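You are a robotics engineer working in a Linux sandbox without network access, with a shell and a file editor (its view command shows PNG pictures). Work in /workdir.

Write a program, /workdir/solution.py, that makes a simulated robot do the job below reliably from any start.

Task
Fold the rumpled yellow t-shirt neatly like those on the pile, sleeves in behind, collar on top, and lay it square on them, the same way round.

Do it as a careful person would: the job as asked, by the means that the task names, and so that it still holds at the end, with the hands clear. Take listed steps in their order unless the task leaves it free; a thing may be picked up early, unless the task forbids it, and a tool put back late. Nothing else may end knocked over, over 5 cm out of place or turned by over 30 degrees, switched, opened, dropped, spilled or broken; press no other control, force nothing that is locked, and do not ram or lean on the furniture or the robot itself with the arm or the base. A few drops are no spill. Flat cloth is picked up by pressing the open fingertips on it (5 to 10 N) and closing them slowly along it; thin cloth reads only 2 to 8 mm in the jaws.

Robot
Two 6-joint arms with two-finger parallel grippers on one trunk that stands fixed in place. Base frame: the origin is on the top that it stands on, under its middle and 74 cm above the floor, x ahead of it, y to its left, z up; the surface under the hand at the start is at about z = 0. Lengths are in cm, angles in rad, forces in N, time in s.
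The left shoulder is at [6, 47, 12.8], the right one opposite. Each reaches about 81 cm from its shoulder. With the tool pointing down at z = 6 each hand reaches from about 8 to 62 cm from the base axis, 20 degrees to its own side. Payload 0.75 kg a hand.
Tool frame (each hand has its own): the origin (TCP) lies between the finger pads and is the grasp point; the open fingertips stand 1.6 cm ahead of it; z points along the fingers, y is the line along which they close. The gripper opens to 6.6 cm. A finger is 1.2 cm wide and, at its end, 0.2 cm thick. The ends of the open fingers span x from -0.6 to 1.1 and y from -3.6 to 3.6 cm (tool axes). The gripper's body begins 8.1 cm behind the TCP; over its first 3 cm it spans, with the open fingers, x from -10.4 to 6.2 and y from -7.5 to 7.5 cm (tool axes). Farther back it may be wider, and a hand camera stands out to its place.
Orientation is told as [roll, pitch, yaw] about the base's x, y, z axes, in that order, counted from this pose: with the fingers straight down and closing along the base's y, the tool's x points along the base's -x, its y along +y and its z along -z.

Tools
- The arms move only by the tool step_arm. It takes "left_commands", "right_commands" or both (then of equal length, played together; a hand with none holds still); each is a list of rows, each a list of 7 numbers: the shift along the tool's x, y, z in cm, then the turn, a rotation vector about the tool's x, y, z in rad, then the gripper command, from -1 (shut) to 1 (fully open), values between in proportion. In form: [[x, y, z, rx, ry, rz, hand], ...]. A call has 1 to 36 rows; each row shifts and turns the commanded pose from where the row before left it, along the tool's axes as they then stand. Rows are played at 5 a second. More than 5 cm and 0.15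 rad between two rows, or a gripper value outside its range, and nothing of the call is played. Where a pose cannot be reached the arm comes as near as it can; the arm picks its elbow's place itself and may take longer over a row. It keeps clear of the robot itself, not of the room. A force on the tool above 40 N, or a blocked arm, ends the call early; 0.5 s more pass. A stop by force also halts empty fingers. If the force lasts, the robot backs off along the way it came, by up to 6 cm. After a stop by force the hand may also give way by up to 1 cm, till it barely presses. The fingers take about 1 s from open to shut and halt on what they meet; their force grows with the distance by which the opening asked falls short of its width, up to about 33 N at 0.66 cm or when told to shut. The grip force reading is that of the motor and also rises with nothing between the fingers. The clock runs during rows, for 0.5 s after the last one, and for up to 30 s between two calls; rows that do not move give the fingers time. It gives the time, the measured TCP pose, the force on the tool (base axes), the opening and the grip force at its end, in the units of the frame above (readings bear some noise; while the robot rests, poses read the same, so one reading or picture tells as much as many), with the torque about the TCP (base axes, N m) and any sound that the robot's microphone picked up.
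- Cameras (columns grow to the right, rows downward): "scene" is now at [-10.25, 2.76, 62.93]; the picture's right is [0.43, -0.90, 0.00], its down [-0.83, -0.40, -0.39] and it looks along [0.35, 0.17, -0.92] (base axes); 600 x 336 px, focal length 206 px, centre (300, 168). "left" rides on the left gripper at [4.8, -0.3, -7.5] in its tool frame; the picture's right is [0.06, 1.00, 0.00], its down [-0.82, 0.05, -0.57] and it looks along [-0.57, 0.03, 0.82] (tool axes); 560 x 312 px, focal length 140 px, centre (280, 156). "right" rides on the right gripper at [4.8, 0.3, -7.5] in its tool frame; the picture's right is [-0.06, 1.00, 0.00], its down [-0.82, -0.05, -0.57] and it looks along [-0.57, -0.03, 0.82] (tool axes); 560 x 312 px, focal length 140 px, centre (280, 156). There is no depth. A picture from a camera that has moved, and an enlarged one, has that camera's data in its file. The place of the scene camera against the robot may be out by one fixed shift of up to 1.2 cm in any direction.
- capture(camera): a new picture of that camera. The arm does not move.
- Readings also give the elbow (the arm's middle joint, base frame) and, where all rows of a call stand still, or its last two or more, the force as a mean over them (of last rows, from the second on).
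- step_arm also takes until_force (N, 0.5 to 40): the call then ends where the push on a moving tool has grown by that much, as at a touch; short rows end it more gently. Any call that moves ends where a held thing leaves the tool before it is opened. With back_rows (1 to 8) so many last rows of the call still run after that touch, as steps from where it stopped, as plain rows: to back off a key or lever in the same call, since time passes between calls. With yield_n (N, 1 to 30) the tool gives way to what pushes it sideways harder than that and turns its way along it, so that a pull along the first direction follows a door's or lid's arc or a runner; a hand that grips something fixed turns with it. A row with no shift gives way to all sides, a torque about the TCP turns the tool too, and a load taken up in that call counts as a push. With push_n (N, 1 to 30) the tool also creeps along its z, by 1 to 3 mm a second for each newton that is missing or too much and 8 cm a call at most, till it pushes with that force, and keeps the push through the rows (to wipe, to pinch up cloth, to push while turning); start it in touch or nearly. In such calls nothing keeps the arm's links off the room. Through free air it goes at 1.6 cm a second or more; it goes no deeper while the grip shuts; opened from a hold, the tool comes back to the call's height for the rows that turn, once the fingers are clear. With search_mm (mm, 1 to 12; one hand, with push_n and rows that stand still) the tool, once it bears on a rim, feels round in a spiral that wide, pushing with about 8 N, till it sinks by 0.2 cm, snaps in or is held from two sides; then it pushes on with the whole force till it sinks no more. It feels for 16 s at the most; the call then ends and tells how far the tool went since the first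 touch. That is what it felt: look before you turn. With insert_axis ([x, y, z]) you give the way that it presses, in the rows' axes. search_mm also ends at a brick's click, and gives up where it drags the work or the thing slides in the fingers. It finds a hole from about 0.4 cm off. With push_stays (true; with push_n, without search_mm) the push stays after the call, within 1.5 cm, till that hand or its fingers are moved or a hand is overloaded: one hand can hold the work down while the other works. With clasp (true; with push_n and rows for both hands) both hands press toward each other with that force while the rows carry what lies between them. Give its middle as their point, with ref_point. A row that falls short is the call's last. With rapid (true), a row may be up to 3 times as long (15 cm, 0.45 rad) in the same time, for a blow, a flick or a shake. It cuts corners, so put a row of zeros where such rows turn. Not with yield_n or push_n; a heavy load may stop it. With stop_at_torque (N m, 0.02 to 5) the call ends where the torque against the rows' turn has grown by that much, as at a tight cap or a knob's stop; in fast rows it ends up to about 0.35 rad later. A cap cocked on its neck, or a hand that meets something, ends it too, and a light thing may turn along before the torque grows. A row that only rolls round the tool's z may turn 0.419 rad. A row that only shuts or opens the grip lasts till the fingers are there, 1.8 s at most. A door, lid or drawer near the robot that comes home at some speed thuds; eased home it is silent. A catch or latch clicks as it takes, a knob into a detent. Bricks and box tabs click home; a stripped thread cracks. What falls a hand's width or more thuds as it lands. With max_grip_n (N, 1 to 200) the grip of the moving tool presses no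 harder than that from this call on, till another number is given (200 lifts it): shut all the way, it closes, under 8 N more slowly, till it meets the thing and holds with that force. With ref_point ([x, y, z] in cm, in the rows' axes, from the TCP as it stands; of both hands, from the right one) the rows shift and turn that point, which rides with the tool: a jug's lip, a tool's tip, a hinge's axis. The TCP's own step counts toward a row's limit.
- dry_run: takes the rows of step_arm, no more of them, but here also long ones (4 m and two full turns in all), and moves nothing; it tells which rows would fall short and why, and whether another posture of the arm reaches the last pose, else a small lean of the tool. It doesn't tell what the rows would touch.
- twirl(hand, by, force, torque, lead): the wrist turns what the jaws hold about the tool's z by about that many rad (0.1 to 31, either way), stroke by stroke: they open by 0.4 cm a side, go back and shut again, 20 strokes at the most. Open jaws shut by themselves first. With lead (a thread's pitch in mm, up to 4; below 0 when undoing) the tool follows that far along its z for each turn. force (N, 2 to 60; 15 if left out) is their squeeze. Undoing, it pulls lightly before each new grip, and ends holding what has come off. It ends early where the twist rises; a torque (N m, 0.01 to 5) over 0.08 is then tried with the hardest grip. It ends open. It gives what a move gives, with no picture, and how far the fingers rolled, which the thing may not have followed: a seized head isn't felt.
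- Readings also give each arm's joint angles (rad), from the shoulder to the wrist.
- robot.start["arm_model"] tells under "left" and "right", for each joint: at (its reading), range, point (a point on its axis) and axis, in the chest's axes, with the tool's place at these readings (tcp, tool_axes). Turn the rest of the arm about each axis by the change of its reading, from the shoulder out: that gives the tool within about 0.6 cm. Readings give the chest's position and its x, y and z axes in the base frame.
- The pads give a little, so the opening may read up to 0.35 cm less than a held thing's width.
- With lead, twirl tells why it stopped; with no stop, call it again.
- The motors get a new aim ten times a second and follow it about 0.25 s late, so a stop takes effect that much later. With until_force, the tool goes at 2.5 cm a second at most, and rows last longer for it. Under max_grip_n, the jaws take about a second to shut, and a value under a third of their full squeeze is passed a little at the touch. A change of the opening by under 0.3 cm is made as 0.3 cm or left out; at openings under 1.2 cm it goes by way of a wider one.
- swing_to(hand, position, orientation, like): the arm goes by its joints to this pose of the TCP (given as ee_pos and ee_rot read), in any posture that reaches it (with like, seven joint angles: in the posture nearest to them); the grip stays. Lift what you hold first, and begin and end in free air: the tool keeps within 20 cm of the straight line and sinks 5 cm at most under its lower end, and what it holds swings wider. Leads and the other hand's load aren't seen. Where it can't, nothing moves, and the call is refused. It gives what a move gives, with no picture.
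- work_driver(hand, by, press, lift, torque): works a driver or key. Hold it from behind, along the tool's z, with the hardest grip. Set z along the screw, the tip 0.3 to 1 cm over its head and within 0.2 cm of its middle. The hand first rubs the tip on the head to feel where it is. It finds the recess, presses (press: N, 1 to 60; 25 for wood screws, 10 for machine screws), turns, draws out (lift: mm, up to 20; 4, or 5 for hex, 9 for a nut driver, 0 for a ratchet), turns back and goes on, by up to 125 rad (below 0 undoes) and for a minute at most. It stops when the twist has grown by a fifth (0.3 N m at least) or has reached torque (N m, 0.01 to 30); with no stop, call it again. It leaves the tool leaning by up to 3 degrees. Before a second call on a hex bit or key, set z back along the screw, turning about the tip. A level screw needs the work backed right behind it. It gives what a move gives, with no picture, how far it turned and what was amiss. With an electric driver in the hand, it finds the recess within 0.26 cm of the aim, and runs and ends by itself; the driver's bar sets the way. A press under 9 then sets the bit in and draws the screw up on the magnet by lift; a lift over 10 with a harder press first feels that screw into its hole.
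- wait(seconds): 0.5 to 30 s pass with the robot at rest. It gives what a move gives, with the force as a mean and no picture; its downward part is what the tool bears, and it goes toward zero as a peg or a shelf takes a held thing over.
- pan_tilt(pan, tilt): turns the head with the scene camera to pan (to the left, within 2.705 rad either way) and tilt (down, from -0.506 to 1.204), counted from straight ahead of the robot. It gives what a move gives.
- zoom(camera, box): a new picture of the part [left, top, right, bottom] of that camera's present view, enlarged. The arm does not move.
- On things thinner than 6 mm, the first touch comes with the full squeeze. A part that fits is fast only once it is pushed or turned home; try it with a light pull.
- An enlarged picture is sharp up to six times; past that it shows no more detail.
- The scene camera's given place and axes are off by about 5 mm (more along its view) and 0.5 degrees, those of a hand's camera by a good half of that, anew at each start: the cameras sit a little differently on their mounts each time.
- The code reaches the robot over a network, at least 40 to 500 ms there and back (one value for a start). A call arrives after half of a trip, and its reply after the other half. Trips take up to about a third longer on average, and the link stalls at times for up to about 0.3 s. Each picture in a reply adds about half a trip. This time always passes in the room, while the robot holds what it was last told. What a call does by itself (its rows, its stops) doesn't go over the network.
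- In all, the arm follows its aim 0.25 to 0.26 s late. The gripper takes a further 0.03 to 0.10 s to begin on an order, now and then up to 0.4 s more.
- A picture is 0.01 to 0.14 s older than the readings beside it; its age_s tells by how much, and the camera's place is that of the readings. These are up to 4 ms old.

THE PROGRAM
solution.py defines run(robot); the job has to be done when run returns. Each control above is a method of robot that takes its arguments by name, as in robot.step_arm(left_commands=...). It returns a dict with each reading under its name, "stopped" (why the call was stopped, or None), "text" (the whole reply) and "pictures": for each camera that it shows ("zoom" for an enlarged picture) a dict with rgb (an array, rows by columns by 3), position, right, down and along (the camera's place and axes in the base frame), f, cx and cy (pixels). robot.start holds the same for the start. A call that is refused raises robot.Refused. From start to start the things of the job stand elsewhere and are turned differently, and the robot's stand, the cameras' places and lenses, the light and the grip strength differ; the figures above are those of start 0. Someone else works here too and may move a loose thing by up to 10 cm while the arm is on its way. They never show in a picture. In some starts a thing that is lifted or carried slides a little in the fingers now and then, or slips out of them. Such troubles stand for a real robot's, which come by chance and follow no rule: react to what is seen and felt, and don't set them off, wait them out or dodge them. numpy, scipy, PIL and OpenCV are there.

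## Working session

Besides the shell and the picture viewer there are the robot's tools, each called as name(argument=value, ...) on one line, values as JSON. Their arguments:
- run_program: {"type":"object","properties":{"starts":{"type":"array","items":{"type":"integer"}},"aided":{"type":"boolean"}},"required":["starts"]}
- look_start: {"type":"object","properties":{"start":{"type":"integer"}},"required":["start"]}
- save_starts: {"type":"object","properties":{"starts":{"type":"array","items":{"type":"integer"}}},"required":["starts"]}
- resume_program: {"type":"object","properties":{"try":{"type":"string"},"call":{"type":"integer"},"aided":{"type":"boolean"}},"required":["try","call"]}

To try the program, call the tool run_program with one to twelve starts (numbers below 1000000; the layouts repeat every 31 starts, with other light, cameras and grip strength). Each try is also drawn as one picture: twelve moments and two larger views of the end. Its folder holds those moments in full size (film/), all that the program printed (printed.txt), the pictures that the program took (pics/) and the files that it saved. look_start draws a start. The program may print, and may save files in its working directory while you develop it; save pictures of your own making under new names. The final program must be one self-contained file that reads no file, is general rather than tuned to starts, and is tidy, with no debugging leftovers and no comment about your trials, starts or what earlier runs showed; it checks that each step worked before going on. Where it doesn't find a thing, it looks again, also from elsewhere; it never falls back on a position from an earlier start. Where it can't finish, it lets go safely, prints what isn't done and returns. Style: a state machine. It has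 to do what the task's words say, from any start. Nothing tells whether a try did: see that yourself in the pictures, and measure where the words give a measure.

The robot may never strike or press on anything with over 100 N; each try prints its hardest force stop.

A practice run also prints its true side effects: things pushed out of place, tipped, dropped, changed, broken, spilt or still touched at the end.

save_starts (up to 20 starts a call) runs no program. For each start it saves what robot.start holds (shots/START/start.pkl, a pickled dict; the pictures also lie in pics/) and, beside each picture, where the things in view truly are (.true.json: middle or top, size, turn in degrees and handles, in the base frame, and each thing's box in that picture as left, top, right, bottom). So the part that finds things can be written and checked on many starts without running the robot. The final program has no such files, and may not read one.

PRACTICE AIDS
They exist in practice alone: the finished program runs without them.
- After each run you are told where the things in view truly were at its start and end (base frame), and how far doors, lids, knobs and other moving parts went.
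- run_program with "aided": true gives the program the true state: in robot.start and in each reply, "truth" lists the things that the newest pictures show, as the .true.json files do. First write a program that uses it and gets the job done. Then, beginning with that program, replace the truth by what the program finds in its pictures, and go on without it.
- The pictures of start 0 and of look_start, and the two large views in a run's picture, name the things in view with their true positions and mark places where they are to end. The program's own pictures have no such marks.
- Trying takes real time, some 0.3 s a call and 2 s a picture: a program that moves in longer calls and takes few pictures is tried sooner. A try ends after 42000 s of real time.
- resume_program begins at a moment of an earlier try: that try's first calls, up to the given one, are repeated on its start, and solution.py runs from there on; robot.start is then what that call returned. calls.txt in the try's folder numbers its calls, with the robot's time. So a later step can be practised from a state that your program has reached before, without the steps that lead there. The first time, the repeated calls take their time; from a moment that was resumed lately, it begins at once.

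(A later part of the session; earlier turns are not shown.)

```bash
cd /workdir && cat src/i_job.py
```

```text
# ---------------------------------------------------------------- the job

class State(enum.Enum):
    CALIBRATE = "calibrate"
    ASSESS = "assess"
    SHAKE_OUT = "shake_out"
    LAY_BY_SHOULDERS = "lay_by_shoulders"
    LAY_BY_HEM = "lay_by_hem"
    FOLD_FIRST_SIDE = "fold_first_side"
    FOLD_SECOND_SIDE = "fold_second_side"
    FOLD_IN_HALF = "fold_in_half"
    LAY_ON_PILE = "lay_on_pile"
    CHECK_PILE = "check_pile"
    RECOVER = "recover"
    DONE = "done"
    GIVE_UP = "give_up"


class Job:
    """The state machine: each state is a method that returns the next one."""

    TIME_LIMIT, MOST_SETBACKS, WORST_PLAN = 600.0, 12, 80.0
    HEAD_POSES = ((Eyes.PAN, Eyes.TILT), (0.6, 1.15), (-0.6, 1.15), (0.0, 0.85))
    THICKNESS = {State.FOLD_SECOND_SIDE: 0.8, State.FOLD_IN_HALF: 1.3, State.LAY_ON_PILE: 1.3}
    FOLDING = (State.FOLD_SECOND_SIDE, State.FOLD_IN_HALF, State.LAY_ON_PILE)
    FOLD_OPENING, FOLD_MARGIN, STRETCH, SLACK = 3.2, (-0.6, 0.5), 1.4, 0.6
    RELEASE, SWEEP = 1.5, 3.0
    HALF_OPENING, HALF_INSET, HEM_SHORT = 4.0, 2.0, 0.3
    PACKET_OPENING, PACKET_INSET, PACKET_GRIP = 4.5, 2.2, 0.5

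    def __init__(self, robot):
        self.robot = robot
        self.arms = Arms(robot)
        self.hands = Hands(self.arms)
        self.eyes = Eyes(robot)
        self.survey = self.sight = None
        self.collar = self.hem = self.trunk = self.laid_in = None
        self.folded, self.sides_to_fold = (), ()
        self.last_move = None
        self.shakes = self.lays = self.refolds = self.setbacks = 0

    def run(self):
        state = State.CALIBRATE
        while state not in (State.DONE, State.GIVE_UP):
            try:
                state = getattr(self, state.value)()
            except (Setback, self.robot.Refused) as setback:
                print(f"{state.value}: {setback}")
                state = self._after(setback, state)
        getattr(self, state.value)()

    def _after(self, setback, state):
        """A shirt that lies out of the hands' reach is laid elsewhere; after other setbacks they are freed first."""
        self.setbacks += 1
        if self.setbacks > self.MOST_SETBACKS:
            return State.GIVE_UP
        if not isinstance(setback, OutOfReach) or state is State.SHAKE_OUT or any(map(self.arms.holds_cloth, SIDES)):
            return State.RECOVER
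        self.sides_to_fold = (1, -1)
        return State.FOLD_FIRST_SIDE if state in self.FOLDING[:2] else State.SHAKE_OUT

    # ---- looking

    def calibrate(self):
        """Finds how the scene camera sits by looking at the shut fingertips."""
        eyes, sightings = self.eyes, []
        eyes.turn_head()
        self.hands.go(Hands.REST, dict.fromkeys(SIDES, 0.0))
        backdrop = eyes.capture()
        for x, y, tilt in ((18, 28, 0.6), (45, 25, 0.1)):
            self.hands.go({side: outward(side, (x, y * SIGN[side], 11), tilt) for side in SIDES})
            for side in SIDES:
                tip, axes = self.arms.pose(side)
                picture = eyes.enlarge(tip, 7)
                pixel = fingertip_pixel(View(picture), backdrop, tip, axes)
                if pixel is not None:
                    sightings.append((picture, tip, pixel))
        if len(sightings) > 1:
            eyes.correction = camera_correction(sightings)[0]
        eyes.calibrated = True
        return State.ASSESS

    def look(self, height):
        """Finds the pile, the table and the shirt, turning the head elsewhere for what does not show."""
        eyes = self.eyes
        self.hands.park()
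        self.sight = None
        for index, head in enumerate(self.HEAD_POSES):
            if index:
                eyes.turn_head(*head)
            eyes.capture()
            eyes.find_pile()
            if eyes.pile is not None:
                if self.survey is None or eyes.pile.shift_from(self.survey.pile) > 2:
                    eyes.table = Table(eyes.overview)
                    self.survey = Survey(eyes)
                self.sight = eyes.find_shirt(height)
            if self.sight is not None:
                break
        if index:
            eyes.turn_head()
            eyes.capture()
        if eyes.pile is None:
            raise Setback("the pile is nowhere to be seen")

    def assess(self):
        """Looks at how the shirt lies and chooses the next move."""
        self.look(self.THICKNESS.get(self.last_move, CLOTH_HEIGHT))
        if self.sight is None:
            raise Setback("the shirt is nowhere to be seen")
        state = None
        if self.folded:
            state = self._judge_packet() if self.last_move in self.FOLDING[1:] else None
            state = state or self._judge_folds()
        if state is None:
            self.folded = ()
            state = self._judge_spread()
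        return State.GIVE_UP if self.arms.reading["time"] > self.TIME_LIMIT and state not in self.FOLDING else state

    def _judge_spread(self):
        sight, silhouette = self.sight, self.sight.silhouette
        self.collar = sight.collar_above_print(10)
        if self.collar is not None:
            self.trunk = trunk = sight.trunk(self.collar)
            self.sides_to_fold = [way for way, side in trunk.sides.items() if side.seen]
            faults = [(LENGTH - trunk.length) / 2.4, (2 * HALF_WIDTH - trunk.width(-31)) / 4.2,
                      abs(trunk.frame.local(sight.print_middle)[0]) / 2.0, sight.wrinkles(trunk) / 32]
            faults += [edge.roughness / 0.8 for edge in (trunk.hem, *trunk.sides.values())]
            if trunk.hem.seen and self.sides_to_fold and max(faults) < 1 + 0.4 * max(self.lays - 2, 0):
                return State.FOLD_FIRST_SIDE
        elif silhouette.area > 550:
            self.collar = self._find_collar()
        hems = likely_hems(silhouette)
        if self.last_move in (State.LAY_BY_SHOULDERS, State.LAY_BY_HEM):
            expected = self.laid_in.world((0, -LENGTH))
            hems = [(doubt - 5 * (np.linalg.norm(frame.origin - expected) < 9), frame, width) for doubt, frame, width in hems]
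        self.hem = min(hems, key=lambda hem: hem[0], default=None)
        hem_shows = self.hem is not None and self.hem[0] < 3.5
        if self.lays >= 5 or not (hem_shows or self.collar is not None):
            return State.SHAKE_OUT
        by_hem = self.collar is None or (self.last_move is State.LAY_BY_SHOULDERS and self.lays >= 2 and hem_shows)
        return State.LAY_BY_HEM if by_hem else State.LAY_BY_SHOULDERS

    def _find_collar(self):
        """The collar of a shirt whose print does not show; a poorer likeness will do where the last move should have put it."""
        expected = []
        if self.last_move is State.SHAKE_OUT:
            expected = [self.laid_in.world(DIAGONAL.local((0, 0)) * (way, 1)) for way in (1, -1)]
        for error, collar in self.sight.collars():
            if error < (0.38 if any(np.linalg.norm(collar.origin - spot) < 8 for spot in expected) else 0.26):
                return collar
        return None

    def _judge_folds(self):
        """The next move for a shirt that has been folded, or None if it has to be spread out again."""
        neck = self.sight.neck(self.laid_in.angle)
        if neck is None:
            return None
        self.trunk = trunk = self.sight.trunk(neck, self.folded)
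        open_sides = [way for way in (1, -1) if way not in self.folded]
        if trunk.length < 40 or trunk.hem.roughness > 1.2 or self.sight.wrinkles(trunk) > 45 + 15 * self.refolds or any(
                trunk.sides[way].roughness > 0.9 or abs(trunk.sides[way].slope) > 0.16 for way in open_sides):
            return None
        faults = {way: max(abs(trunk.reach(way, -5) - CREASE) / 2.1, abs(trunk.sides[way].slope) / 0.085,
                           trunk.sides[way].bulge / 1.3) for way in self.folded}
        worst = max(faults.values())
        if not open_sides:
            worst = max(worst, abs(trunk.width(-10) - 2 * CREASE) / 2.1, (trunk.width(-40) - trunk.width(-5)) / 2.4,
                        abs(trunk.reach(1, -5) - trunk.reach(-1, -5)) / 3.8)
        if worst < 1 + 0.2 * self.refolds:
            return State.FOLD_SECOND_SIDE if open_sides else State.FOLD_IN_HALF
        self.refolds += 1
        self.sides_to_fold = open_sides or [min(faults, key=faults.get)]
        return State.FOLD_FIRST_SIDE

    def _judge_packet(self):
        """The last move if the shirt lies folded in half and fit for the pile, else None."""
        if self.sight.print_middle is None:
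            return None
        self.trunk = trunk = self.sight.trunk(Frame(self.sight.print_middle, self.laid_in.angle).moved((0, PRINT_DEPTH)), self.folded)
        faults = [abs(trunk.top + trunk.length - 2 * Pile.HALF_SIZE[1]) / 2.6, abs(trunk.hem.slope) / 0.15]
        faults += [abs(trunk.width(v) - 2 * CREASE) / 2.6 for v in (-4, -18)]
        faults += [side.bulge / 1.4 for side in trunk.sides.values()]
        return State.LAY_ON_PILE if max(faults) < 1 + 0.2 * self.refolds else None

    # ---- spreading the shirt out

    def _cheapest(self, options):
        """The plan, and what goes with it, of the least awkward option: a cost, the arguments of a plan and more."""
        total, best = math.inf, None
        for cost, arguments, *more in sorted(options, key=cost_of):
            if cost < total:
                plan = Plan(self.eyes.pile, *arguments)
                if cost + plan.cost < total and plan.cost < self.WORST_PLAN:
                    total, best = cost + plan.cost, (plan, *more)
        if best is None:
            raise OutOfReach("the hands cannot work there")
        return best

    def shake_out(self):
        """Hangs the shirt from a corner, takes its lowest corner too and lays it out between the two."""
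        self.last_move, self.lays = State.SHAKE_OUT, 0
        self.shakes += 1
        first, trail = self._draw_trail()
        self.eyes.capture()
        sight = self.eyes.find_shirt()
        if sight is None:
            raise Setback("the trailing shirt does not show")
        cloth = sight.silhouette.grid.points()[sight.silhouette.mask]
        tip = cloth[trail.local(cloth)[:, 1].argmin()]
        inwards = unit(cloth[np.linalg.norm(cloth - tip, axis=1) < 4].mean(0) - tip)
        pinch = Pinch(tip + 2.0 * inwards, heading(inwards) + QUARTER, strictness=1)
        span = min(np.linalg.norm(self.arms.place(first) - pinch.point) + 4, 51)
        second, options = OTHER[first], []
        for way in (1, -1):
            spots = across((way * span / 2, 0), first)
            cost, frame = self.survey.diagonal(first, way)
            legs = hang_and_lay({first: self.arms.aim[first][0], second: pinch.point},
                                {side: frame.world(spot) for side, spot in spots.items()}, frame.v, DIAGONAL_SLOPE)
            options.append((cost, ({first: self.arms.aim[first], second: pinch}, legs, 0.3), frame))
        plan, self.laid_in = self._cheapest(options)
        self.hands.pinch({second: plan.starts[second]}, 3.2)
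        self.hands.carry(plan.legs[0], 4.0, rest=3)
        self.hands.carry(plan.legs[1], 3.5)
        self.hands.let_go(SIDES)
        return State.ASSESS

    def _draw_trail(self):
        """Lifts the shirt by a corner that stands out and draws it over the table; tells the hand and where."""
        silhouette = self.sight.silhouette
        radii = np.linalg.norm(silhouette.outline - silhouette.centre, axis=1)
        tips = sorted(tips_of(silhouette), key=lambda tip: -np.roll(radii, 20 - tip[0])[:41].mean())
        if not tips:
            raise Setback("no corner of the shirt shows")
        index, inwards, _ = tips[max(self.shakes - 2, 0) % min(3, len(tips))]
        pinch = Pinch(silhouette.outline[index] + 2.3 * inwards, heading(inwards) + QUARTER, 0.4, 0.7)
        options = []
        for side in SIDES:
            cost, frame = self.survey.trail(side)
            lay = lay_points(frame.origin, frame.v, TRAIL_SLOPE)
            lift = np.array([at_height(pinch.point, 14), at_height((3 * pinch.point + lay[0]) / 4, 38), lay[0]])
            plan = {side: pinch}, [{side: lift}, {side: lay[1:]}], 0.1
            options.append((cost + 4 * (SIGN[side] * self.eyes.pile.frame.origin[1] > 0), plan, side, frame))
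        plan, side, frame = self._cheapest(options)
        self.hands.pinch(plan.starts, 4.0)
        self.hands.carry(plan.legs[0], 4.5, rest=3)
        self.hands.carry(plan.legs[1], 4.0)
        return side, frame

    def lay_by_shoulders(self):
        """Hangs the shirt from its shoulders and lays it down face up."""
        face_up = self.sight.area_of(self.sight.print, self.collar, (0, -14), (8, 9)) > 2
        pinches = []
        for way in (1, -1):
            seam, inwards = np.array([way * 12.5, -2.8]), unit([-way * 0.45, -1])
            edge = self.collar.local(self.sight.silhouette.nearest_edge(self.collar.world(seam)))
            edge = edge if np.linalg.norm(edge - seam) < 2 else seam
            pinches.append(Pinch(self.collar.world(edge + 1.8 * inwards),
                                 self.collar.angle - QUARTER + heading(inwards), strictness=2))
        return self._lay_sheet(State.LAY_BY_SHOULDERS, pinches, face_up)

    def lay_by_hem(self):
        """Hangs the shirt from the corners of its hem and lays it down face up."""
        _, frame, width = self.hem
        face_up = self.sight.area_of(self.sight.print, frame, (0, LENGTH - PRINT_DEPTH), (9, 9)) > 10
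        pinches = [Pinch(frame.world((way * (width / 2 - 2.3), 1.7)), frame.angle, strictness=3) for way in (1, -1)]
        return self._lay_sheet(State.LAY_BY_HEM, pinches, face_up)

    def _lay_sheet(self, move, pinches, face_up):
        """Lifts the shirt by two pinches, the first on its right as it lies, and draws it out over the table."""
        spot, way = (SHOULDER_SPOT, 1) if move is State.LAY_BY_SHOULDERS else (CORNER_SPOT, -1)
        options = []
        for hand in SIDES:
            starts = dict(zip((hand, OTHER[hand]), pinches if face_up else pinches[::-1]))
            points = {side: pinch.point for side, pinch in starts.items()}
            cost, frame = self.survey.sheet(spot, hand)
            cost += pair_cost({side: point[:2] for side, point in points.items()})
            ends = {side: frame.world(end) for side, end in across(spot, hand).items()}
            options.append((cost, (starts, hang_and_lay(points, ends, way * frame.v, SHEET_SLOPE), 0.7), frame))
        plan, frame = self._cheapest(options)
        self.hands.pinch(plan.starts, 3.2)
        self.last_move, self.laid_in, self.lays = move, frame, self.lays + 1
        self.hands.carry(plan.legs[0], 4.0, rest=3)
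        self.hands.carry(plan.legs[1], 3.5)
        if face_up:
            self.hands.set_down(0.3)
            self.hands.spread_and_let_go(SIDES, 3.5)
        else:
            self.hands.let_go(SIDES, 3.2)
        return State.ASSESS

    # ---- folding

    def _crease_ends(self, way, top, hem):
        """Where to pinch a crease that lies so far out at the shoulder and at the hem, in the trunk's frame."""
        shoulder = np.clip(self.trunk.top_at(way * top) - 2.0, TOP_PINCH - 1.5, TOP_PINCH + 0.8)
        return np.array([way * top, shoulder]), np.array([way * hem, self.trunk.hem.at(way * hem) + 2.0])

    def fold_first_side(self):
        """Hangs the shirt from the crease of one side and lays it down over that side and its sleeve."""
        trunk, options = self.trunk, []
        for (way, top_hand), (cost, frame) in self.survey.strips.items():
            if way not in self.sides_to_fold:
                continue
            if way in self.folded:
                top, hem = self._crease_ends(way, trunk.reach(way, -5) - 1.2, trunk.reach(way, -40) - 1.2)
            else:
                top, hem = self._crease_ends(way, CREASE + self.FOLD_MARGIN[0], CREASE + self.FOLD_MARGIN[0])
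            points = {top_hand: trunk.frame.world(top), OTHER[top_hand]: trunk.frame.world(hem)}
            spots = fold_spots(way, top_hand)
            spots[top_hand][1] += self.STRETCH / 2
            spots[OTHER[top_hand]][1] = spots[top_hand][1] - max(np.linalg.norm(top - hem), 36.5) - self.STRETCH
            pinches = {side: Pinch(point, trunk.frame.angle + QUARTER, strictness=8) for side, point in points.items()}
            legs = hang_and_lay({side: pinch.point for side, pinch in pinches.items()},
                                {side: frame.world(spot) for side, spot in spots.items()}, way * frame.u, FIRST_FOLD_SLOPE)
            options.append((cost + pair_cost(points), (pinches, legs, 3.0), way, frame))
        plan, way, frame = self._cheapest(options)
        self.hands.pinch(plan.starts, self.FOLD_OPENING, layers=2)
        self.last_move, self.folded, self.laid_in = State.FOLD_FIRST_SIDE, (way,), frame
        self.hands.carry(plan.legs[0], 3.5, rest=3)
        self.hands.lay(plan.legs[1], 2.8)
        self.hands.let_go(SIDES, self.RELEASE, self.SWEEP * way * frame.u)
        return State.ASSESS

    def fold_second_side(self):
        """Lifts the other crease just so far that its side swings under, and sets it down again."""
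        trunk, first = self.trunk, self.folded[0]
        way, frame = -first, self.trunk.frame
        top = (3 * CREASE - trunk.reach(first, -5)) / 2
        hem = top - 0.3 + np.clip(trunk.reach(first, -5) - trunk.reach(first, -40), -2, 2)
        ends = self._crease_ends(way, top + self.FOLD_MARGIN[1], hem + self.FOLD_MARGIN[1])
        shifts = [np.array([-way * self.SLACK, end * 0.4 * self.STRETCH]) for end in (1, -1)]
        options = []
        for spots, shift in zip(both_ways(*ends), both_ways(*shifts)):
            points = {side: frame.world(spot) for side, spot in spots.items()}
            pinches = {side: Pinch(point, frame.angle + QUARTER, strictness=8) for side, point in points.items()}
            legs = [{side: lay_points(frame.world(spots[side] + shift[side]), way * frame.u, profile) for side in SIDES}
                    for profile in (SECOND_FOLD_RISE, SECOND_FOLD_SLOPE)]
            options.append((pair_cost(points), (pinches, legs, 3.0)))
        plan, = self._cheapest(options)
        self.hands.pinch(plan.starts, self.FOLD_OPENING, layers=2)
        self.last_move, self.folded, self.laid_in = State.FOLD_SECOND_SIDE, (first, way), frame
        self.hands.carry(plan.legs[0], 2.8, rest=2)
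        self.hands.lay(plan.legs[1], 2.5)
        self.hands.let_go(SIDES, self.RELEASE, self.SWEEP * way * frame.u)
        return State.ASSESS

    def _edge_spots(self, level, inset):
        """Spots just inside the folded shirt's two creases, shared out between the hands as the pile needs it."""
        return {side: np.array([way * (self.trunk.reach(way, level) - inset), level]) for side, way in self.survey.edge_of.items()}

    def fold_in_half(self):
        """Lifts the strip's middle and draws it over the hem, so that the hem's half rolls under the collar's."""
        trunk, frame = self.trunk, self.trunk.frame
        spots = self._edge_spots((trunk.top - trunk.length - self.HEM_SHORT) / 2, self.HALF_INSET)
        ends = {side: frame.world(spot + (0.3 * np.sign(spot[0]), -HALF_FOLD_TRAVEL)) for side, spot in spots.items()}
        legs = [{side: lay_points(ends[side], -frame.v, profile) for side in SIDES} for profile in (HALF_FOLD_RISE, HALF_FOLD_SLOPE)]
        pinches = {side: Pinch(frame.world(spot), frame.angle, 0.5, 12) for side, spot in spots.items()}
        plan, = self._cheapest([(0, (pinches, legs, 4.0))])
        self.hands.pinch(plan.starts, self.HALF_OPENING, layers=4)
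        self.last_move, self.laid_in = State.FOLD_IN_HALF, frame
        self.hands.carry(plan.legs[0], 2.5)
        self.hands.lay(plan.legs[1], 2.8, exact=2)
        self.hands.let_go(SIDES, self.RELEASE + 0.7, -self.SWEEP * frame.v)
        return State.ASSESS

    def _packet_level(self):
        """Where the middle of the fingers has to come down to catch the shoulders and the hem under them."""
        return -0.4 - self.PACKET_GRIP - self.PACKET_OPENING / 2

    def lay_on_pile(self):
        """Lifts the folded shirt by its shoulders and the hem under them and lays it on the pile."""
        trunk, frame, opening = self.trunk, self.trunk.frame, self.PACKET_OPENING
        level = self._packet_level()
        spots = self._edge_spots(level, self.PACKET_INSET)
        middle = np.array([trunk.reach(1, -10) - trunk.reach(-1, -10), trunk.top - trunk.length]) / 2
        held = {side: spot - middle + (0.2 * np.sign(spot[0]), -opening / 2) for side, spot in spots.items()}
        pinches = {side: Pinch(frame.world(spot), frame.angle, 0.8, 12) for side, spot in spots.items()}

        def legs_from(points):
            pile = self.eyes.pile.frame
            return hang_and_lay(points, {side: pile.world(spot) for side, spot in held.items()}, pile.v, PILE_SLOPE)

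        plan, = self._cheapest([(0, (pinches, legs_from({side: pinch.point for side, pinch in pinches.items()}), 4.0))])
        self.hands.pinch(plan.starts, opening, layers=8)
        self.last_move, self.laid_in = State.LAY_ON_PILE, frame
        self.hands.carry({side: poses[:4] for side, poses in plan.legs[0].items()}, 2.5)
        planned_for = self.eyes.pile
        self.eyes.capture()
        self.eyes.find_pile(0.35)
        if self.eyes.pile.shift_from(planned_for) > 2.0:
            plan = Plan(self.eyes.pile, dict(self.arms.aim), legs_from({side: self.arms.aim[side][0] for side in SIDES}), 4.0)
            self.hands.carry(plan.legs[0], 2.8, rest=3)
        else:
            self.eyes.pile = planned_for
            self.hands.carry({side: poses[4:] for side, poses in plan.legs[0].items()}, 2.8, rest=3)
        self.hands.lay(plan.legs[1], 2.2, exact=2)
        self._leave_on_pile()
        return State.CHECK_PILE

    def _leave_on_pile(self):
        self.hands.set_down(Pile.HEIGHT + 0.7)
        self.hands.spread_and_let_go(SIDES, self.PACKET_OPENING, self.PACKET_OPENING / 2 * self.eyes.pile.frame.v)

    def check_pile(self):
        self.hands.park()
        return State.DONE

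    # ---- ending

    def _free_hands(self):
        """Sets down what hangs from the hands, opens them and takes them to their rest."""
        arms = self.arms
        arms.resync()
        holding = [side for side in SIDES if arms.holds_cloth(side) and arms.place(side)[2] > 17]
        spot = self.survey.floor.middle if self.survey is not None else None
        keeper = min(holding, key=lambda side: reach_cost(side, spot), default=None)
        for side in sorted(SIDES, key=lambda side: side == keeper):
            if side == keeper:
                with contextlib.suppress(Setback):
                    self.hands.go({side: outward(side, at_height(spot, max(arms.place(side)[2], 30)), 0.5)})
                    arms.move({side: [(at_height(spot, 9), None)]})
                arms.resync()
            self.hands.withdraw(side)

    def recover(self):
        self._free_hands()
        return State.ASSESS if self.eyes.calibrated else State.CALIBRATE

    def done(self):
        print("The shirt lies folded on the pile.")

    def give_up(self):
        try:
            if any(self.arms.holds_cloth(side) for side in SIDES):
                self._free_hands()
        except (Setback, self.robot.Refused) as setback:
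            print(f"The hands could not be cleared: {setback}")
        print("Not done: the shirt does not lie neatly folded on the pile.")


def run(robot):
    Job(robot).run()
```

```bash
cd /workdir && cat dev/layer.py dev/puppet.py dev/variants.py dev/build.py dev/fake.py; tail -90 solution.py
```

```text
# ================================================================ development layer
import os, re, sys, time, traceback
np.set_printoptions(precision=1, suppress=True, linewidth=220)


class Spy:
    def __init__(S, r): S.r = r; S.start = r.start; S.Refused = r.Refused; S.n = 0; S.t = r.start.get('time', 0); S.last = None; S.times = open('times.txt', 'w')
    def __getattr__(S, k):
        f = getattr(S.r, k)
        def g(**a):
            t = time.time(); o = f(**a); S.n += 1; dt = time.time() - t
            S.times.write('%d %s %d %.1f %.0f\n' % (S.n, k, len(a.get('left_commands') or a.get('right_commands') or ()), o.get('time', S.t) - S.t, dt)); S.times.flush()
            if dt > 330: print('   SLOW', S.n, k, '%.1f s sim %.0f s real' % (o.get('time', S.t) - S.t, dt), flush=True)
            S.t = o.get('time', S.t)
            if k in ('step_arm', 'swing_to'):
                S.last = o; extra = [l for l in o.get('text', '').split('\n') if not re.match(r'(time|left_|right_|chest|head|left joints|right joints)', l)]
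                if extra: print('   TEXT', S.n, ' / '.join(extra)[:330], flush=True)
            return o
        return g


class Canvas:
    def __init__(S, view, frame, half=32, ppc=7, z=0.4):
        S.f = frame; S.half = half; S.ppc = ppc; t = (np.arange(2 * half * ppc) + .5) / ppc - half
        S.im = view.sample(view.rgb, at_height(S.f.world(np.stack(np.meshgrid(t, -t), -1)), z))[..., ::-1].copy()
    def px(S, p): l = S.f.local(p); return np.round(np.stack([l[..., 0] + S.half, S.half - l[..., 1]], -1) * S.ppc - .5).astype(np.int32)
    def dot(S, p, col, r=3):
        for q in np.atleast_2d(S.px(np.array(p))): cv2.circle(S.im, tuple(map(int, q)), r, col, -1)


class DevHands(Hands):
    def pinch(S, poses, opening, layers=1):
        a = S.arms; j = S.job; S.L = {s: [] for s in poses}; flush = a.flush; t = j.robot.t
        if layers == 8 and j.V.get('roll'):
            R = turn(j.V['roll'] * -at_height(j.trunk.frame.u, 0.0)); poses = {s: (p, R @ A) for s, (p, A) in poses.items()}
        def logged():
            flush()
            for s, (p, _) in poses.items():
                shut = a.opening[s] == 0
                S.L[s].append('z%.1f F%.0f' % (a.place(s)[2], a.reading[s + '_ft_force'][2]) + (' e%s W%.2f' % ((a.place(s) - p)[:2], a.width(s)) if shut else ''))
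            if layers >= 4 and not j.puppet and all(a.opening[s] == 0 for s in poses):
                for s in poses: S.job.save('grip_' + s, j.robot.capture(camera=s)['pictures'][s]['rgb'][:, 124:436, ::-1].copy())
        a.flush = logged
        try: super().pinch(poses, opening, layers)
        except Setback:
            if not (j.V.get('lenient') and all(a.holds_cloth(s) for s in poses)): raise
        finally:
            a.flush = flush
            for s, (p, A) in poses.items():
                print('     press %s r=%.0f tilt=%.0f' % (s[0], np.linalg.norm((p - SHOULDER[s])[:2]), np.degrees(np.linalg.norm(lean_of(A)))), '>'.join(S.L[s]), '%.0fs' % (j.robot.t - t), flush=True)
                j.dots.append((a.place(s), (0, 0, 255)))
    def carry(S, leg, speed, rest=0):
        a = S.arms; j = S.job
        if j.V.get('verbose'):
            c = [max(float(pose_costs(s, *leg[s][k], j.eyes.pile, leg[OTHER[s]][k][0] if len(leg) == 2 else None)) for s in leg) for k in range(len(next(iter(leg.values()))))]
            if max(c) > 6: print('     costs', np.round(c))
        super().carry(leg, speed, rest)
        if j.V.get('verbose') == 1: print('     carry', j.clock(), ' | '.join('%s %s lag%s w%.2f q%s' % (s[0], a.place(s), a.lag(s), a.width(s), np.array(a.reading[s + '_joint angles'])[[0, 1, 3, 4, 5, 6]]) for s in leg))
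        if j.last_move in (State.LAY_ON_PILE, State.FOLD_IN_HALF) and not j.puppet:
            q = (a.place('left') + a.place('right')) / 2; j.snap('held', at_height(q, q[2] / 2 + 2), 22, SIDES if rest else ())
    def lay(S, leg, speed, exact=1):
        super().lay(leg, speed, exact); a = S.arms; j = S.job
        print('     laid', j.clock(), ' | '.join('%s err%s w%.2f' % (s[0], a.place(s) - leg[s][-1][0], a.width(s)) for s in leg), flush=True); j.dots = j.dots[-2:] * (j.last_move is State.FOLD_SECOND_SIDE) + [(a.place(s), (255, 0, 0)) for s in leg]


class Dev(Job):
    def __init__(S, robot, V, puppet=None):
        super().__init__(Spy(robot)); S.V = V; S.hands = DevHands(S.arms); S.hands.job = S; S.t0 = time.time(); S.k = 0; S.dots = []; S.puppet = puppet
        for k, v in V.items():
            for o in (S, S.hands):
                if hasattr(o, k): setattr(o, k, v)
            if k in globals(): globals()[k] = np.array(v) if isinstance(v, list) else v
        find = S.eyes.find_pile
        def logged(*a):
            p = S.eyes.pile; e = find(*a); d = S.eyes.pile.shift_from(p) if p else 0
            if a or d > .5 or e > .3: print('   find_pile err %.2f shift %.1f' % (e, d))
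            return e
        S.eyes.find_pile = logged
        for st in State: setattr(S, st.value, S.wrap(st, getattr(S, st.value)))
    def clock(S): return '[%d] %.0fs/%.0f' % (S.robot.n, S.robot.t, time.time() - S.t0)
    def wrap(S, st, f):
        def g():
            if st is not State.ASSESS: print(S.clock(), st.name, flush=True)
            try: r = f()
            except (Setback, S.robot.Refused):
                a = S.arms; print('   SETBACK', S.clock(), ' | '.join('%s %s w%.2f q%s' % (s[0], a.place(s), a.width(s), np.array(a.reading[s + '_joint angles'])[[0, 1, 3, 4, 5, 6]]) for s in SIDES), flush=True)
                if not S.puppet: S.snap('setback')
                raise
            if S.puppet: S.puppet.after(st, S)
            return r
        return g
    def save(S, tag, im): S.k += 1; cv2.imwrite(f'd{S.k:02d}_{tag}.png', im)
    def snap(S, tag, pt=None, m=20, hands=()):
        e = S.eyes
        if pt is None: S.save(tag, S.robot.capture(camera='scene')['pictures']['scene']['rgb'][:, 130:470, ::-1].copy())
        else: S.save(tag, e.enlarge(np.array([pt + m * UP * .7, pt - m * UP * .7]), m * .6)['rgb'][:, 132:468, ::-1].copy())
        for s in hands: S.save(tag + '_' + s, S.robot.capture(camera=s)['pictures'][s]['rgb'][:, 100:460, ::-1].copy())
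    def calibrate(S):
        if S.puppet: S.eyes.turn_head(); S.hands.go(Hands.REST, dict.fromkeys(SIDES, 0.0)); S.eyes.calibrated = True; return State.ASSESS
        r = super().calibrate(); print('   cal', [round(float(x), 4) for x in S.eyes.correction]); return r
    def _cheapest(S, options):
        t = time.process_time()
        try: best = super()._cheapest(options)
        except OutOfReach:
            print('   no plan', [(round(float(o[0]), 1), round(Plan(S.eyes.pile, *o[1]).cost, 1)) for o in options]); raise
        S.plan = p = best[0]
        print('   plan', [round(float(o[0]), 1) for o in options], round(p.cost, 1), [(x.world((0, -21)).round().tolist(), round(math.degrees(x.angle))) if isinstance(x, Frame) else x for x in best[1:]],
              {s[0]: [(round(math.degrees(yaw_of(R))), round(math.degrees(np.linalg.norm(lean_of(R))))) for _, R in [p.starts[s]] + [l[s][-1] for l in p.legs]] for s in p.starts}, '%.1fs' % (time.process_time() - t), flush=True)
        if S.puppet: S.puppet.planned(S, best)
        return best
    def _packet_level(S):
        g = S.V.get('outer'); t = S.trunk
        return super()._packet_level() if g is None else max(t.top_at(-7.3), t.top_at(7.3)) + g - S.PACKET_OPENING / 2
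    def _leave_on_pile(S):
        if S.V.get('sweep'): S.hands.let_go(SIDES, S.V['sweep'][0], S.V['sweep'][1] * S.eyes.pile.frame.v)
        else: super()._leave_on_pile()
    def _judge_packet(S):
        r = super()._judge_packet()
        if S.V.get('lenient') and S.trunk is not None and S.trunk.length < 30: return State.LAY_ON_PILE
        return r
    def _draw_trail(S):
        r = super()._draw_trail()
        if S.puppet: S.puppet.trail(*r)
        return r
    def assess(S):
        S.trunk = None; folded = S.folded; first = S.survey is None; r = super().assess(); s = S.sight; t = S.trunk
        if first: print('   pile', S.eyes.pile.frame.origin, '%.0f' % math.degrees(S.eyes.pile.frame.angle), 'strips', {f'{k[0]}{k[1][0]}': (round(c, 1), F.world((0, -21)).round().tolist(), round(math.degrees(F.angle))) for k, (c, F) in S.survey.strips.items()})
        o = '%s look area %.0f print %.0f' % (S.clock(), s.silhouette.area, len(s.print) / 36)
        if not S.folded: o += ' collar %.2f hems %s' % (likely_collars(s.silhouette)[0][0], [round(h[0], 1) for h in likely_hems(s.silhouette)[:2]])
        if t: o += ' | folded %s len %.1f top %.1f hem(r %.2f s %.2f) ' % (folded, t.length, t.top, t.hem.roughness, t.hem.slope) + ' '.join('side%d(%.1f..%.1f r %.2f b %.1f%s)' % (w, t.reach(w, -5), t.reach(w, -40), e.roughness, e.bulge, '' if e.seen else ' unseen') for w, e in t.sides.items()) + ' print %s wr %.0f' % (t.frame.local(s.print_middle), s.wrinkles(t))
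        print(o, flush=True)
        if t:
            C = Canvas(s.view, t.frame.moved((0, -21)), 26, 9, .8) if t.length > 28 else Canvas(s.view, t.frame.moved((0, -11)), 18, 13, 1.3)
            for u in (-9.45, 9.45): C.dot(t.frame.world([(u, v) for v in range(-44, 3, 3)]), (255, 255, 255), 1)
            C.dot(t.frame.origin, (0, 255, 0), 2)
        else: C = Canvas(s.view, Frame(s.silhouette.centre, 0))
        for p, c in S.dots[-4:]: C.dot(p[:2], c)
        S.dots = []; S.save('look_' + r.value, C.im); return r
    def check_pile(S):
        r = super().check_pile()
        if not S.puppet:
            e = S.eyes; e.capture(); Pf = e.pile.frame; v = e.close_up(at_height(Pf.origin, 7), 17); C = Canvas(v, Pf, 20, 11, 8); C.dot(resampled(e.pile.corners()[:4, :2], 1.5), (0, 0, 255), 1); S.save('end', C.im)
            print('   END pile', [round(float(x), 2) for x in (*Pf.origin, Pf.angle)], r)
        return r
    def done(S):
        super().done()
        if not S.puppet:
            s = 'left' if S.eyes.pile.frame.origin[1] > 0 else 'right'; q = at_height(S.eyes.pile.frame.origin, 7); S.hands.go({s: outward(s, q + at_height(10 * unit((SHOULDER[s] - q)[:2]), 9), .9)})
            S.save('side', S.robot.capture(camera=s)['pictures'][s]['rgb'][:, 124:436, ::-1].copy()); S.hands.park()


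def run(robot):
    out = sys.stdout; sys.stdout = open('log.txt', 'w'); no = int((re.findall(r'start(\d+)', os.getcwd()) or [0])[-1]); V = {**BASE, **VAR.get(no % 31, {})}; print(VAR.get(no % 31))
    puppet = Puppet(robot, True, V) if V.get('air') else None; job = Dev(puppet or robot, V, puppet)
    try: job.run()
    except Exception: traceback.print_exc(file=sys.stdout); print('CRASH', job.clock())
    print('FINISHED', job.clock(), 'setbacks', job.setbacks); sys.stdout.flush(); sys.stdout = out


class Puppet:
    """Paints a make-believe shirt into the pictures and lifts low poses clear of the real one."""
    def __init__(S, r, air, V):
        S.r = r; S.air = air; S.V = V; S.Refused = r.Refused; S.shape = None; S.mark = None; S.cmd = {}; S.shut = {}; S.start = S.fix(dict(r.start)); S.heap = None
        for s in SIDES: S.sync(s, S.start)
    def up(S, p): return p + UP * 9 * np.clip(1 - p[2] / 25, 0, 1) * S.air
    def down(S, p): return p - UP * 9 * np.clip(1 - (p[2] - 9) / 16, 0, 1) * S.air
    def axes(S, o, s): return Rotation.from_euler('xyz', o[s + '_ee_rot']).as_matrix() @ TOOL_DOWN
    def sync(S, s, o): S.cmd[s] = np.array(o[s + '_ee_pos'], float), S.axes(o, s)
    def fix(S, o):
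        for s in SIDES:
            if s + '_ee_pos' in o: o[s + '_ee_pos'] = S.down(np.array(o[s + '_ee_pos'], float)).tolist()
            if S.shut.get(s) and s + '_grip_width' in o: o[s + '_grip_width'] = 1.2
        return o
    def pan_tilt(S, **k): return S.fix(S.r.pan_tilt(**k))
    def wait(S, **k):
        o = S.fix(S.r.wait(**k))
        for s in SIDES: S.sync(s, o)
        return o
    def swing_to(S, **k):
        o = S.fix(S.r.swing_to(**k)); S.cmd[k['hand']] = np.array(k['position']), Rotation.from_euler('xyz', k['orientation']).as_matrix() @ TOOL_DOWN; return o
    def step_arm(S, **k):
        for s in SIDES:
            rows = []
            for r in k.get(s + '_commands', []):
                p, R = S.cmd[s]; q = p + R @ r[:3]; d = R.T @ (S.up(q) - S.up(p)); rows.append([*d.tolist(), *r[3:]]); S.cmd[s] = q, R @ turn(r[3:6]); S.shut[s] = r[6] == -1
            if rows: k[s + '_commands'] = rows
        return S.fix(S.r.step_arm(**k))
    def paint(S, p):
        p = dict(p); v = View(p); im = v.rgb.copy()
        if S.shape is not None:
            m = widened(yellow(im) & ~v.covered_by(S.pile.corners(1.2)), 9) & ~v.covered_by(S.pile.corners(1.2)); ring = widened(m, 15) & ~m & ~v.covered_by(S.pile.corners(1.2))
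            if m.any(): im[widened(m, 9) & ~v.covered_by(S.pile.corners(1.2))] = np.median(im[ring], 0)
            for poly in S.shape: cv2.fillPoly(im, [np.round(16 * (v.pixel(at_height(poly, .5)) - .5)).astype(np.int32)], (220, 170, 50), cv2.LINE_AA, 4)
            off = S.table.top.distance(v.on_plane(np.stack(np.indices(im.shape[:2])[::-1], -1) + .5, .5 * UP, UP)) > 0.2; im[off] = v.rgb[off]
            if S.mark is not None: cv2.fillPoly(im, [v.pixel(at_height(S.mark + 4.4 * direction(np.linspace(0, 6.28, 30)), .5)).astype(np.int32)], (200, 60, 120))
        p['rgb'] = im; return p
    def capture(S, **k): o = S.fix(S.r.capture(**k)); o['pictures'] = {c: S.paint(p) for c, p in o['pictures'].items()}; return o
    def zoom(S, **k): o = S.fix(S.r.zoom(**k)); o['pictures'] = {c: S.paint(p) for c, p in o['pictures'].items()}; return o
    def planned(S, job, best): S.pile = job.eyes.pile; S.table = job.eyes.table
    def trail(S, side, F): S.first = side; S.mark = None; S.shape = [F.world([(-1, 0), (1, 0), (7, -25), (5, -41), (0, -45), (-7, -30)])]
    def after(S, st, job):
        G = job.laid_in; O = resampled(OUTLINE, .4)
        if st is State.SHAKE_OUT:
            e = {s: job.plan.legs[-1][s][-1][0][:2] for s in SIDES}; a, b = e[S.first], e[OTHER[S.first]]; back = unit(job.plan.legs[-1][S.first][0][0][:2] - a)
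            g = 1 if np.cross(at_height(b - a, 0), at_height(back, 0))[2] > 0 else -1; c, h = np.array([-23. * g, -12]), np.array([13.5 * g, -41.5])
            F = Frame((0, 0), heading(b - a) - heading(Frame((0, 0), 0).world(h - c))); F = Frame((a + b) / 2 - F.world((c + h) / 2), F.angle); W = F.world(O); d = (W - a) @ back
            S.shape = [W - np.minimum(d, 0)[:, None] * back, W - (np.maximum(d, 0) + 2 * np.minimum(d, 0))[:, None] * back]; S.mark = F.world((0, -12)) if g > 0 else None; S.flip = g < 0
        elif st in (State.LAY_BY_SHOULDERS, State.LAY_BY_HEM):
            if st is State.LAY_BY_SHOULDERS and (S.flip or S.V.get('hem')): O[:, 1] = np.minimum(O[:, 1], -4)
            S.shape = [G.world(O)]; S.mark = G.world((0, -14.6))
        elif st in (State.FOLD_FIRST_SIDE, State.FOLD_SECOND_SIDE):
            for w in job.folded: O[:, 0] = w * np.minimum(w * O[:, 0], 9.45)
            S.shape = [G.world(O)]; S.mark = G.world((0, -14.6))
        elif st is State.FOLD_IN_HALF:
            O[:, 0] = np.clip(O[:, 0], -9.45, 9.45); O[:, 1] = np.maximum(O[:, 1], -21.5); G = G.moved((0, -25.5)); S.shape = [G.world(O)]; S.mark = G.world((0, -14.6))
        elif st is State.LAY_ON_PILE: S.shape = []; S.mark = None


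BASE = dict(air=0, verbose=1, TIME_LIMIT=118, MOST_SETBACKS=2, refolds=3, lenient=1)
HIGH = dict(HALF_FOLD_RISE=[(25.5, 4), (27, 10), (29, 17.5)], HALF_FOLD_SLOPE=[(24, 17.7), (18, 17), (12.5, 14), (7.5, 10), (3.2, 5.5), (0, 1.5)])
LOW = dict(HALF_FOLD_TRAVEL=23.0, HALF_FOLD_RISE=[(25, 4), (29, 8.5), (35, 12)], HALF_FOLD_SLOPE=[(24, 12.3), (15, 12.3), (9, 12), (5.5, 9), (2.5, 5.3), (0, 1.5)])
RIM, ASTRIDE, SWEPT = dict(outer=-0.3), dict(outer=1.0, PACKET_OPENING=5.0, roll=0.12), dict(sweep=(2.4, 3.0))
VAR = {25: {}, 9: {**RIM}, 24: {**ASTRIDE, **SWEPT}, 4: {**HIGH, 'PACKET_OPENING': 5.8}, 5: {**LOW, **RIM, **SWEPT},
       14: {**ASTRIDE}, 30: {**HIGH, **RIM}, 21: {**LOW, **ASTRIDE, 'roll': 0, **SWEPT}, 12: {**SWEPT, 'PACKET_OPENING': 3.6},
       15: {**HIGH, **ASTRIDE, **SWEPT}, 19: {**LOW}, 13: {**RIM, 'PACKET_OPENING': 5.5}}
import glob,sys
s=''.join(open(f).read() for f in sorted(glob.glob('/workdir/src/*.py')))
open('/workdir/dev/sol.py','w').write(s)
d=s+''.join(open('/workdir/dev/'+f).read() for f in('layer.py','puppet.py','variants.py'))
open('/workdir/dev/devsol.py','w').write(d)
if 'dev' in sys.argv: open('/workdir/solution.py','w').write(d)
if 'final' in sys.argv: open('/workdir/solution.py','w').write(s)
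# kinematic stand-in robot for smoke tests: replays given pictures
import sys,pickle,numpy as np,cv2,json,glob; sys.path.insert(0,'/workdir/dev')
from sol import *
def scene(s):
    f=glob.glob(f'/workdir/runs/006_start{s}/D.pkl')
    if f: return pickle.load(open(f[0],'rb'))['scene']
    f=f'/workdir/scenes/{s}.png'; d=json.load(open(f[:-4]+'.json')); d['rgb']=cv2.imread(f)[...,::-1].copy(); return d
class Fake:
    class Refused(Exception): pass
    def __init__(S,s):
        S.start=pickle.load(open(f'/workdir/shots/{s}/start.pkl','rb')); S.P=scene(s); S.R={k:v for k,v in S.start.items() if k not in('pictures','text')}; S.t=0
    def out(S,**k): return {**S.R,'time':S.t,'stopped':None,'text':'time',**k}
    def pan_tilt(S,pan,tilt): return S.out()
    def wait(S,seconds): return S.out()
    def swing_to(S,hand,position,orientation,like=None): S.R[hand+'_ee_pos']=position; S.R[hand+'_ee_rot']=orientation; return S.out()
    def capture(S,camera): return S.out(pictures={camera:dict(S.P)})
    def zoom(S,camera,box):
        p=dict(S.P); k=min(600/(box[2]-box[0]),336/(box[3]-box[1])); c=np.array([box[0]+box[2],box[1]+box[3]])/2; t=np.array([300,168])-k*c
        p['rgb']=cv2.warpAffine(p['rgb'],np.array([[k,0,t[0]],[0,k,t[1]]]),(600,336)); p['f']*=k; p['cx']=p['cx']*k+t[0]; p['cy']=p['cy']*k+t[1]
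        return S.out(pictures={'zoom':p})
    def step_arm(S,**k):
        for s in SIDES:
            rows=k.get(s+'_commands')
            if not rows: continue
            assert len(rows)<=36
            p=np.array(S.R[s+'_ee_pos'],float); R=Rotation.from_euler('xyz',S.R[s+'_ee_rot']).as_matrix()@TOOL_DOWN
            for r in rows:
                assert np.linalg.norm(r[:3])<=5 and np.linalg.norm(r[3:6])<=.15 and -1<=r[6]<=1,r
                p=p+R@r[:3]; R=R@turn(r[3:6]); sp=arm_posture(s,p+R@FINGERTIP,R)[0]; assert sp<59.8,(s,p,sp)
            S.R[s+'_ee_pos']=p.tolist(); S.R[s+'_ee_rot']=Rotation.from_matrix(R@TOOL_DOWN).as_euler('xyz').tolist(); S.R[s+'_grip_width']=max(.3,(rows[-1][6]+1)*3.3); n=len(rows)
        S.t+=n*.2+.7; return S.out()
if __name__=='__main__':
    import devsol as D,os,time
    for s in sys.argv[1].split(','):
        os.makedirs(f'/workdir/runs/fake_start{s}',exist_ok=True); os.chdir(f'/workdir/runs/fake_start{s}'); os.system('rm -f d*.png')
        V={**D.BASE,'verbose':0,**eval(sys.argv[2] if len(sys.argv)>2 else '{}')}; p=D.Puppet(Fake(int(s)),False,V); j=D.Dev(p,V,p); print('=====',s); j.run()

        plan, = self._cheapest([(0, (pinches, legs_from({side: pinch.point for side, pinch in pinches.items()}), 4.0))])
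        self.hands.pinch(plan.starts, opening, layers=8)
        self.last_move, self.laid_in = State.LAY_ON_PILE, frame
        self.hands.carry({side: poses[:4] for side, poses in plan.legs[0].items()}, 2.5)
        planned_for = self.eyes.pile
        self.eyes.capture()
        self.eyes.find_pile(0.35)
        if self.eyes.pile.shift_from(planned_for) > 2.0:
            plan = Plan(self.eyes.pile, dict(self.arms.aim), legs_from({side: self.arms.aim[side][0] for side in SIDES}), 4.0)
            self.hands.carry(plan.legs[0], 2.8, rest=3)
        else:
            self.eyes.pile = planned_for
            self.hands.carry({side: poses[4:] for side, poses in plan.legs[0].items()}, 2.8, rest=3)
        self.hands.lay(plan.legs[1], 2.2, exact=2)
        self._leave_on_pile()
        return State.CHECK_PILE

    def _leave_on_pile(self):
        self.hands.set_down(Pile.HEIGHT + 0.7)
        self.hands.spread_and_let_go(SIDES, self.PACKET_OPENING, self.PACKET_OPENING / 2 * self.eyes.pile.frame.v)

    def check_pile(self):
        self.hands.park()
        return State.DONE

    # ---- ending

    def _free_hands(self):
        """Sets down what hangs from the hands, opens them and takes them to their rest."""
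        arms = self.arms
        arms.resync()
        holding = [side for side in SIDES if arms.holds_cloth(side) and arms.place(side)[2] > 17]
        spot = self.survey.floor.middle if self.survey is not None else None
        keeper = min(holding, key=lambda side: reach_cost(side, spot), default=None)
        for side in sorted(SIDES, key=lambda side: side == keeper):
            if side == keeper:
                with contextlib.suppress(Setback):
                    self.hands.go({side: outward(side, at_height(spot, max(arms.place(side)[2], 30)), 0.5)})
                    arms.move({side: [(at_height(spot, 9), None)]})
                arms.resync()
            self.hands.withdraw(side)

    def recover(self):
        self._free_hands()
        return State.ASSESS if self.eyes.calibrated else State.CALIBRATE

    def done(self):
        print("The shirt lies folded on the pile.")

    def give_up(self):
        try:
            if any(self.arms.holds_cloth(side) for side in SIDES):
                self._free_hands()
        except (Setback, self.robot.Refused) as setback:
            print(f"The hands could not be cleared: {setback}")
        print("Not done: the shirt does not lie neatly folded on the pile.")


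def run(robot):
    Job(robot).run()


import os, re, sys
np.set_printoptions(precision=1, suppress=True, linewidth=200)
# roll, opening, slide before shutting, slide while shutting, force, place along the outline from the cuff
VAR = {25: (45, 4, 3.5, 1, 3, 5), 21: (35, 4.5, 3, 2, 3, 5), 19: (53, 4, 4, 0.5, 3, 5), 5: (3, 5.5, 0, 6, 9, 5), 9: (8, 5.5, 0, 5.5, 9, 5), 26: (22, 5, 1, 4, 5, 5),
       7: (45, 5, 3.5, 1, 3, 14), 29: (35, 5.5, 3, 2, 3, 14), 8: (53, 5, 4, 0.5, 3, 14), 28: (3, 6, 0, 6.5, 9, 14), 30: (8, 6, 0, 6, 9, 14), 27: (22, 6, 1, 4, 5, 14)}


def run(robot):
    no = int(re.findall(r'start(\d+)', os.getcwd())[-1]); roll, w, s1, s2, force, along = VAR[no]; roll = math.radians(roll)
    j = Job(robot); j.calibrate(); j.look(CLOTH_HEIGHT); S = j.sight.silhouette; O = S.outline; a, h = j.arms, j.hands; s = 'left'
    r = np.linalg.norm(O - S.centre, axis=1); k = min(tips_of(S), key=lambda t: -np.roll(r, 20 - t[0])[:41].mean())[0]
    k0 = k; g = max((1, -1), key=lambda g: O[(k + 16 * g) % len(O)] @ direction(heading(O[k] - S.centre) + QUARTER)); k = (k + g * 4 * along) % len(O)
    t = unit(O[(k + 8) % len(O)] - O[k - 8]); d = np.array([-t[1], t[0]]); d *= np.sign(d @ (S.centre - O[k])); P = O[k]; D = at_height(d, 0.0)
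    R = turn(roll * np.cross(D, UP)); y = R @ D
    yaw = min((heading(d) + g * QUARTER for g in (1, -1)), key=lambda q: abs(wrapped(q - bearing(s, P))))
    M = at_height(P - 1.5 * d, 0.0) + (w / 2 + .15) * y; axes = R @ tool_axes(yaw, 0.0)
    ims = []; log = ['cuff %s P %s d %s' % (O[k0], P, d)]
    def snap(tag):
        ims.append(robot.capture(camera=s)['pictures'][s]['rgb'][:312, 124:436, ::-1]); ims.append(cv2.resize(j.eyes.enlarge(at_height(P, 2), 7)['rgb'][:, 132:468, ::-1], (312, 312)))
        log.append('%s e%s F%s W%.2f' % (tag, a.lag(s), np.array(a.reading[s + '_ft_force']), a.width(s)))
    try:
        h.go({s: (M + 2.6 * UP, axes)}, {s: w}); h._touch({s: M}); h._press([s], force); a.flush(); snap('down')
        if s1: a.move({s: [(a.aim[s][0] + s1 * D, None)]}, 1.0); snap('slid')
        a.work_fingers({s: 0.0}, 7, {s: s2 * D - w / 2 * y}); a.pause([s], 1); a.flush(); snap('shut')
        a.move({s: [(a.aim[s][0] + 6 * UP, None)]}, 1.5); snap('lifted')
    except Setback as e: log.append(str(e))
    open('log.txt', 'w').write(str(VAR[no]) + '\n' + '\n'.join(log) + '\n'); cv2.imwrite('strip.png', np.hstack(ims))
```

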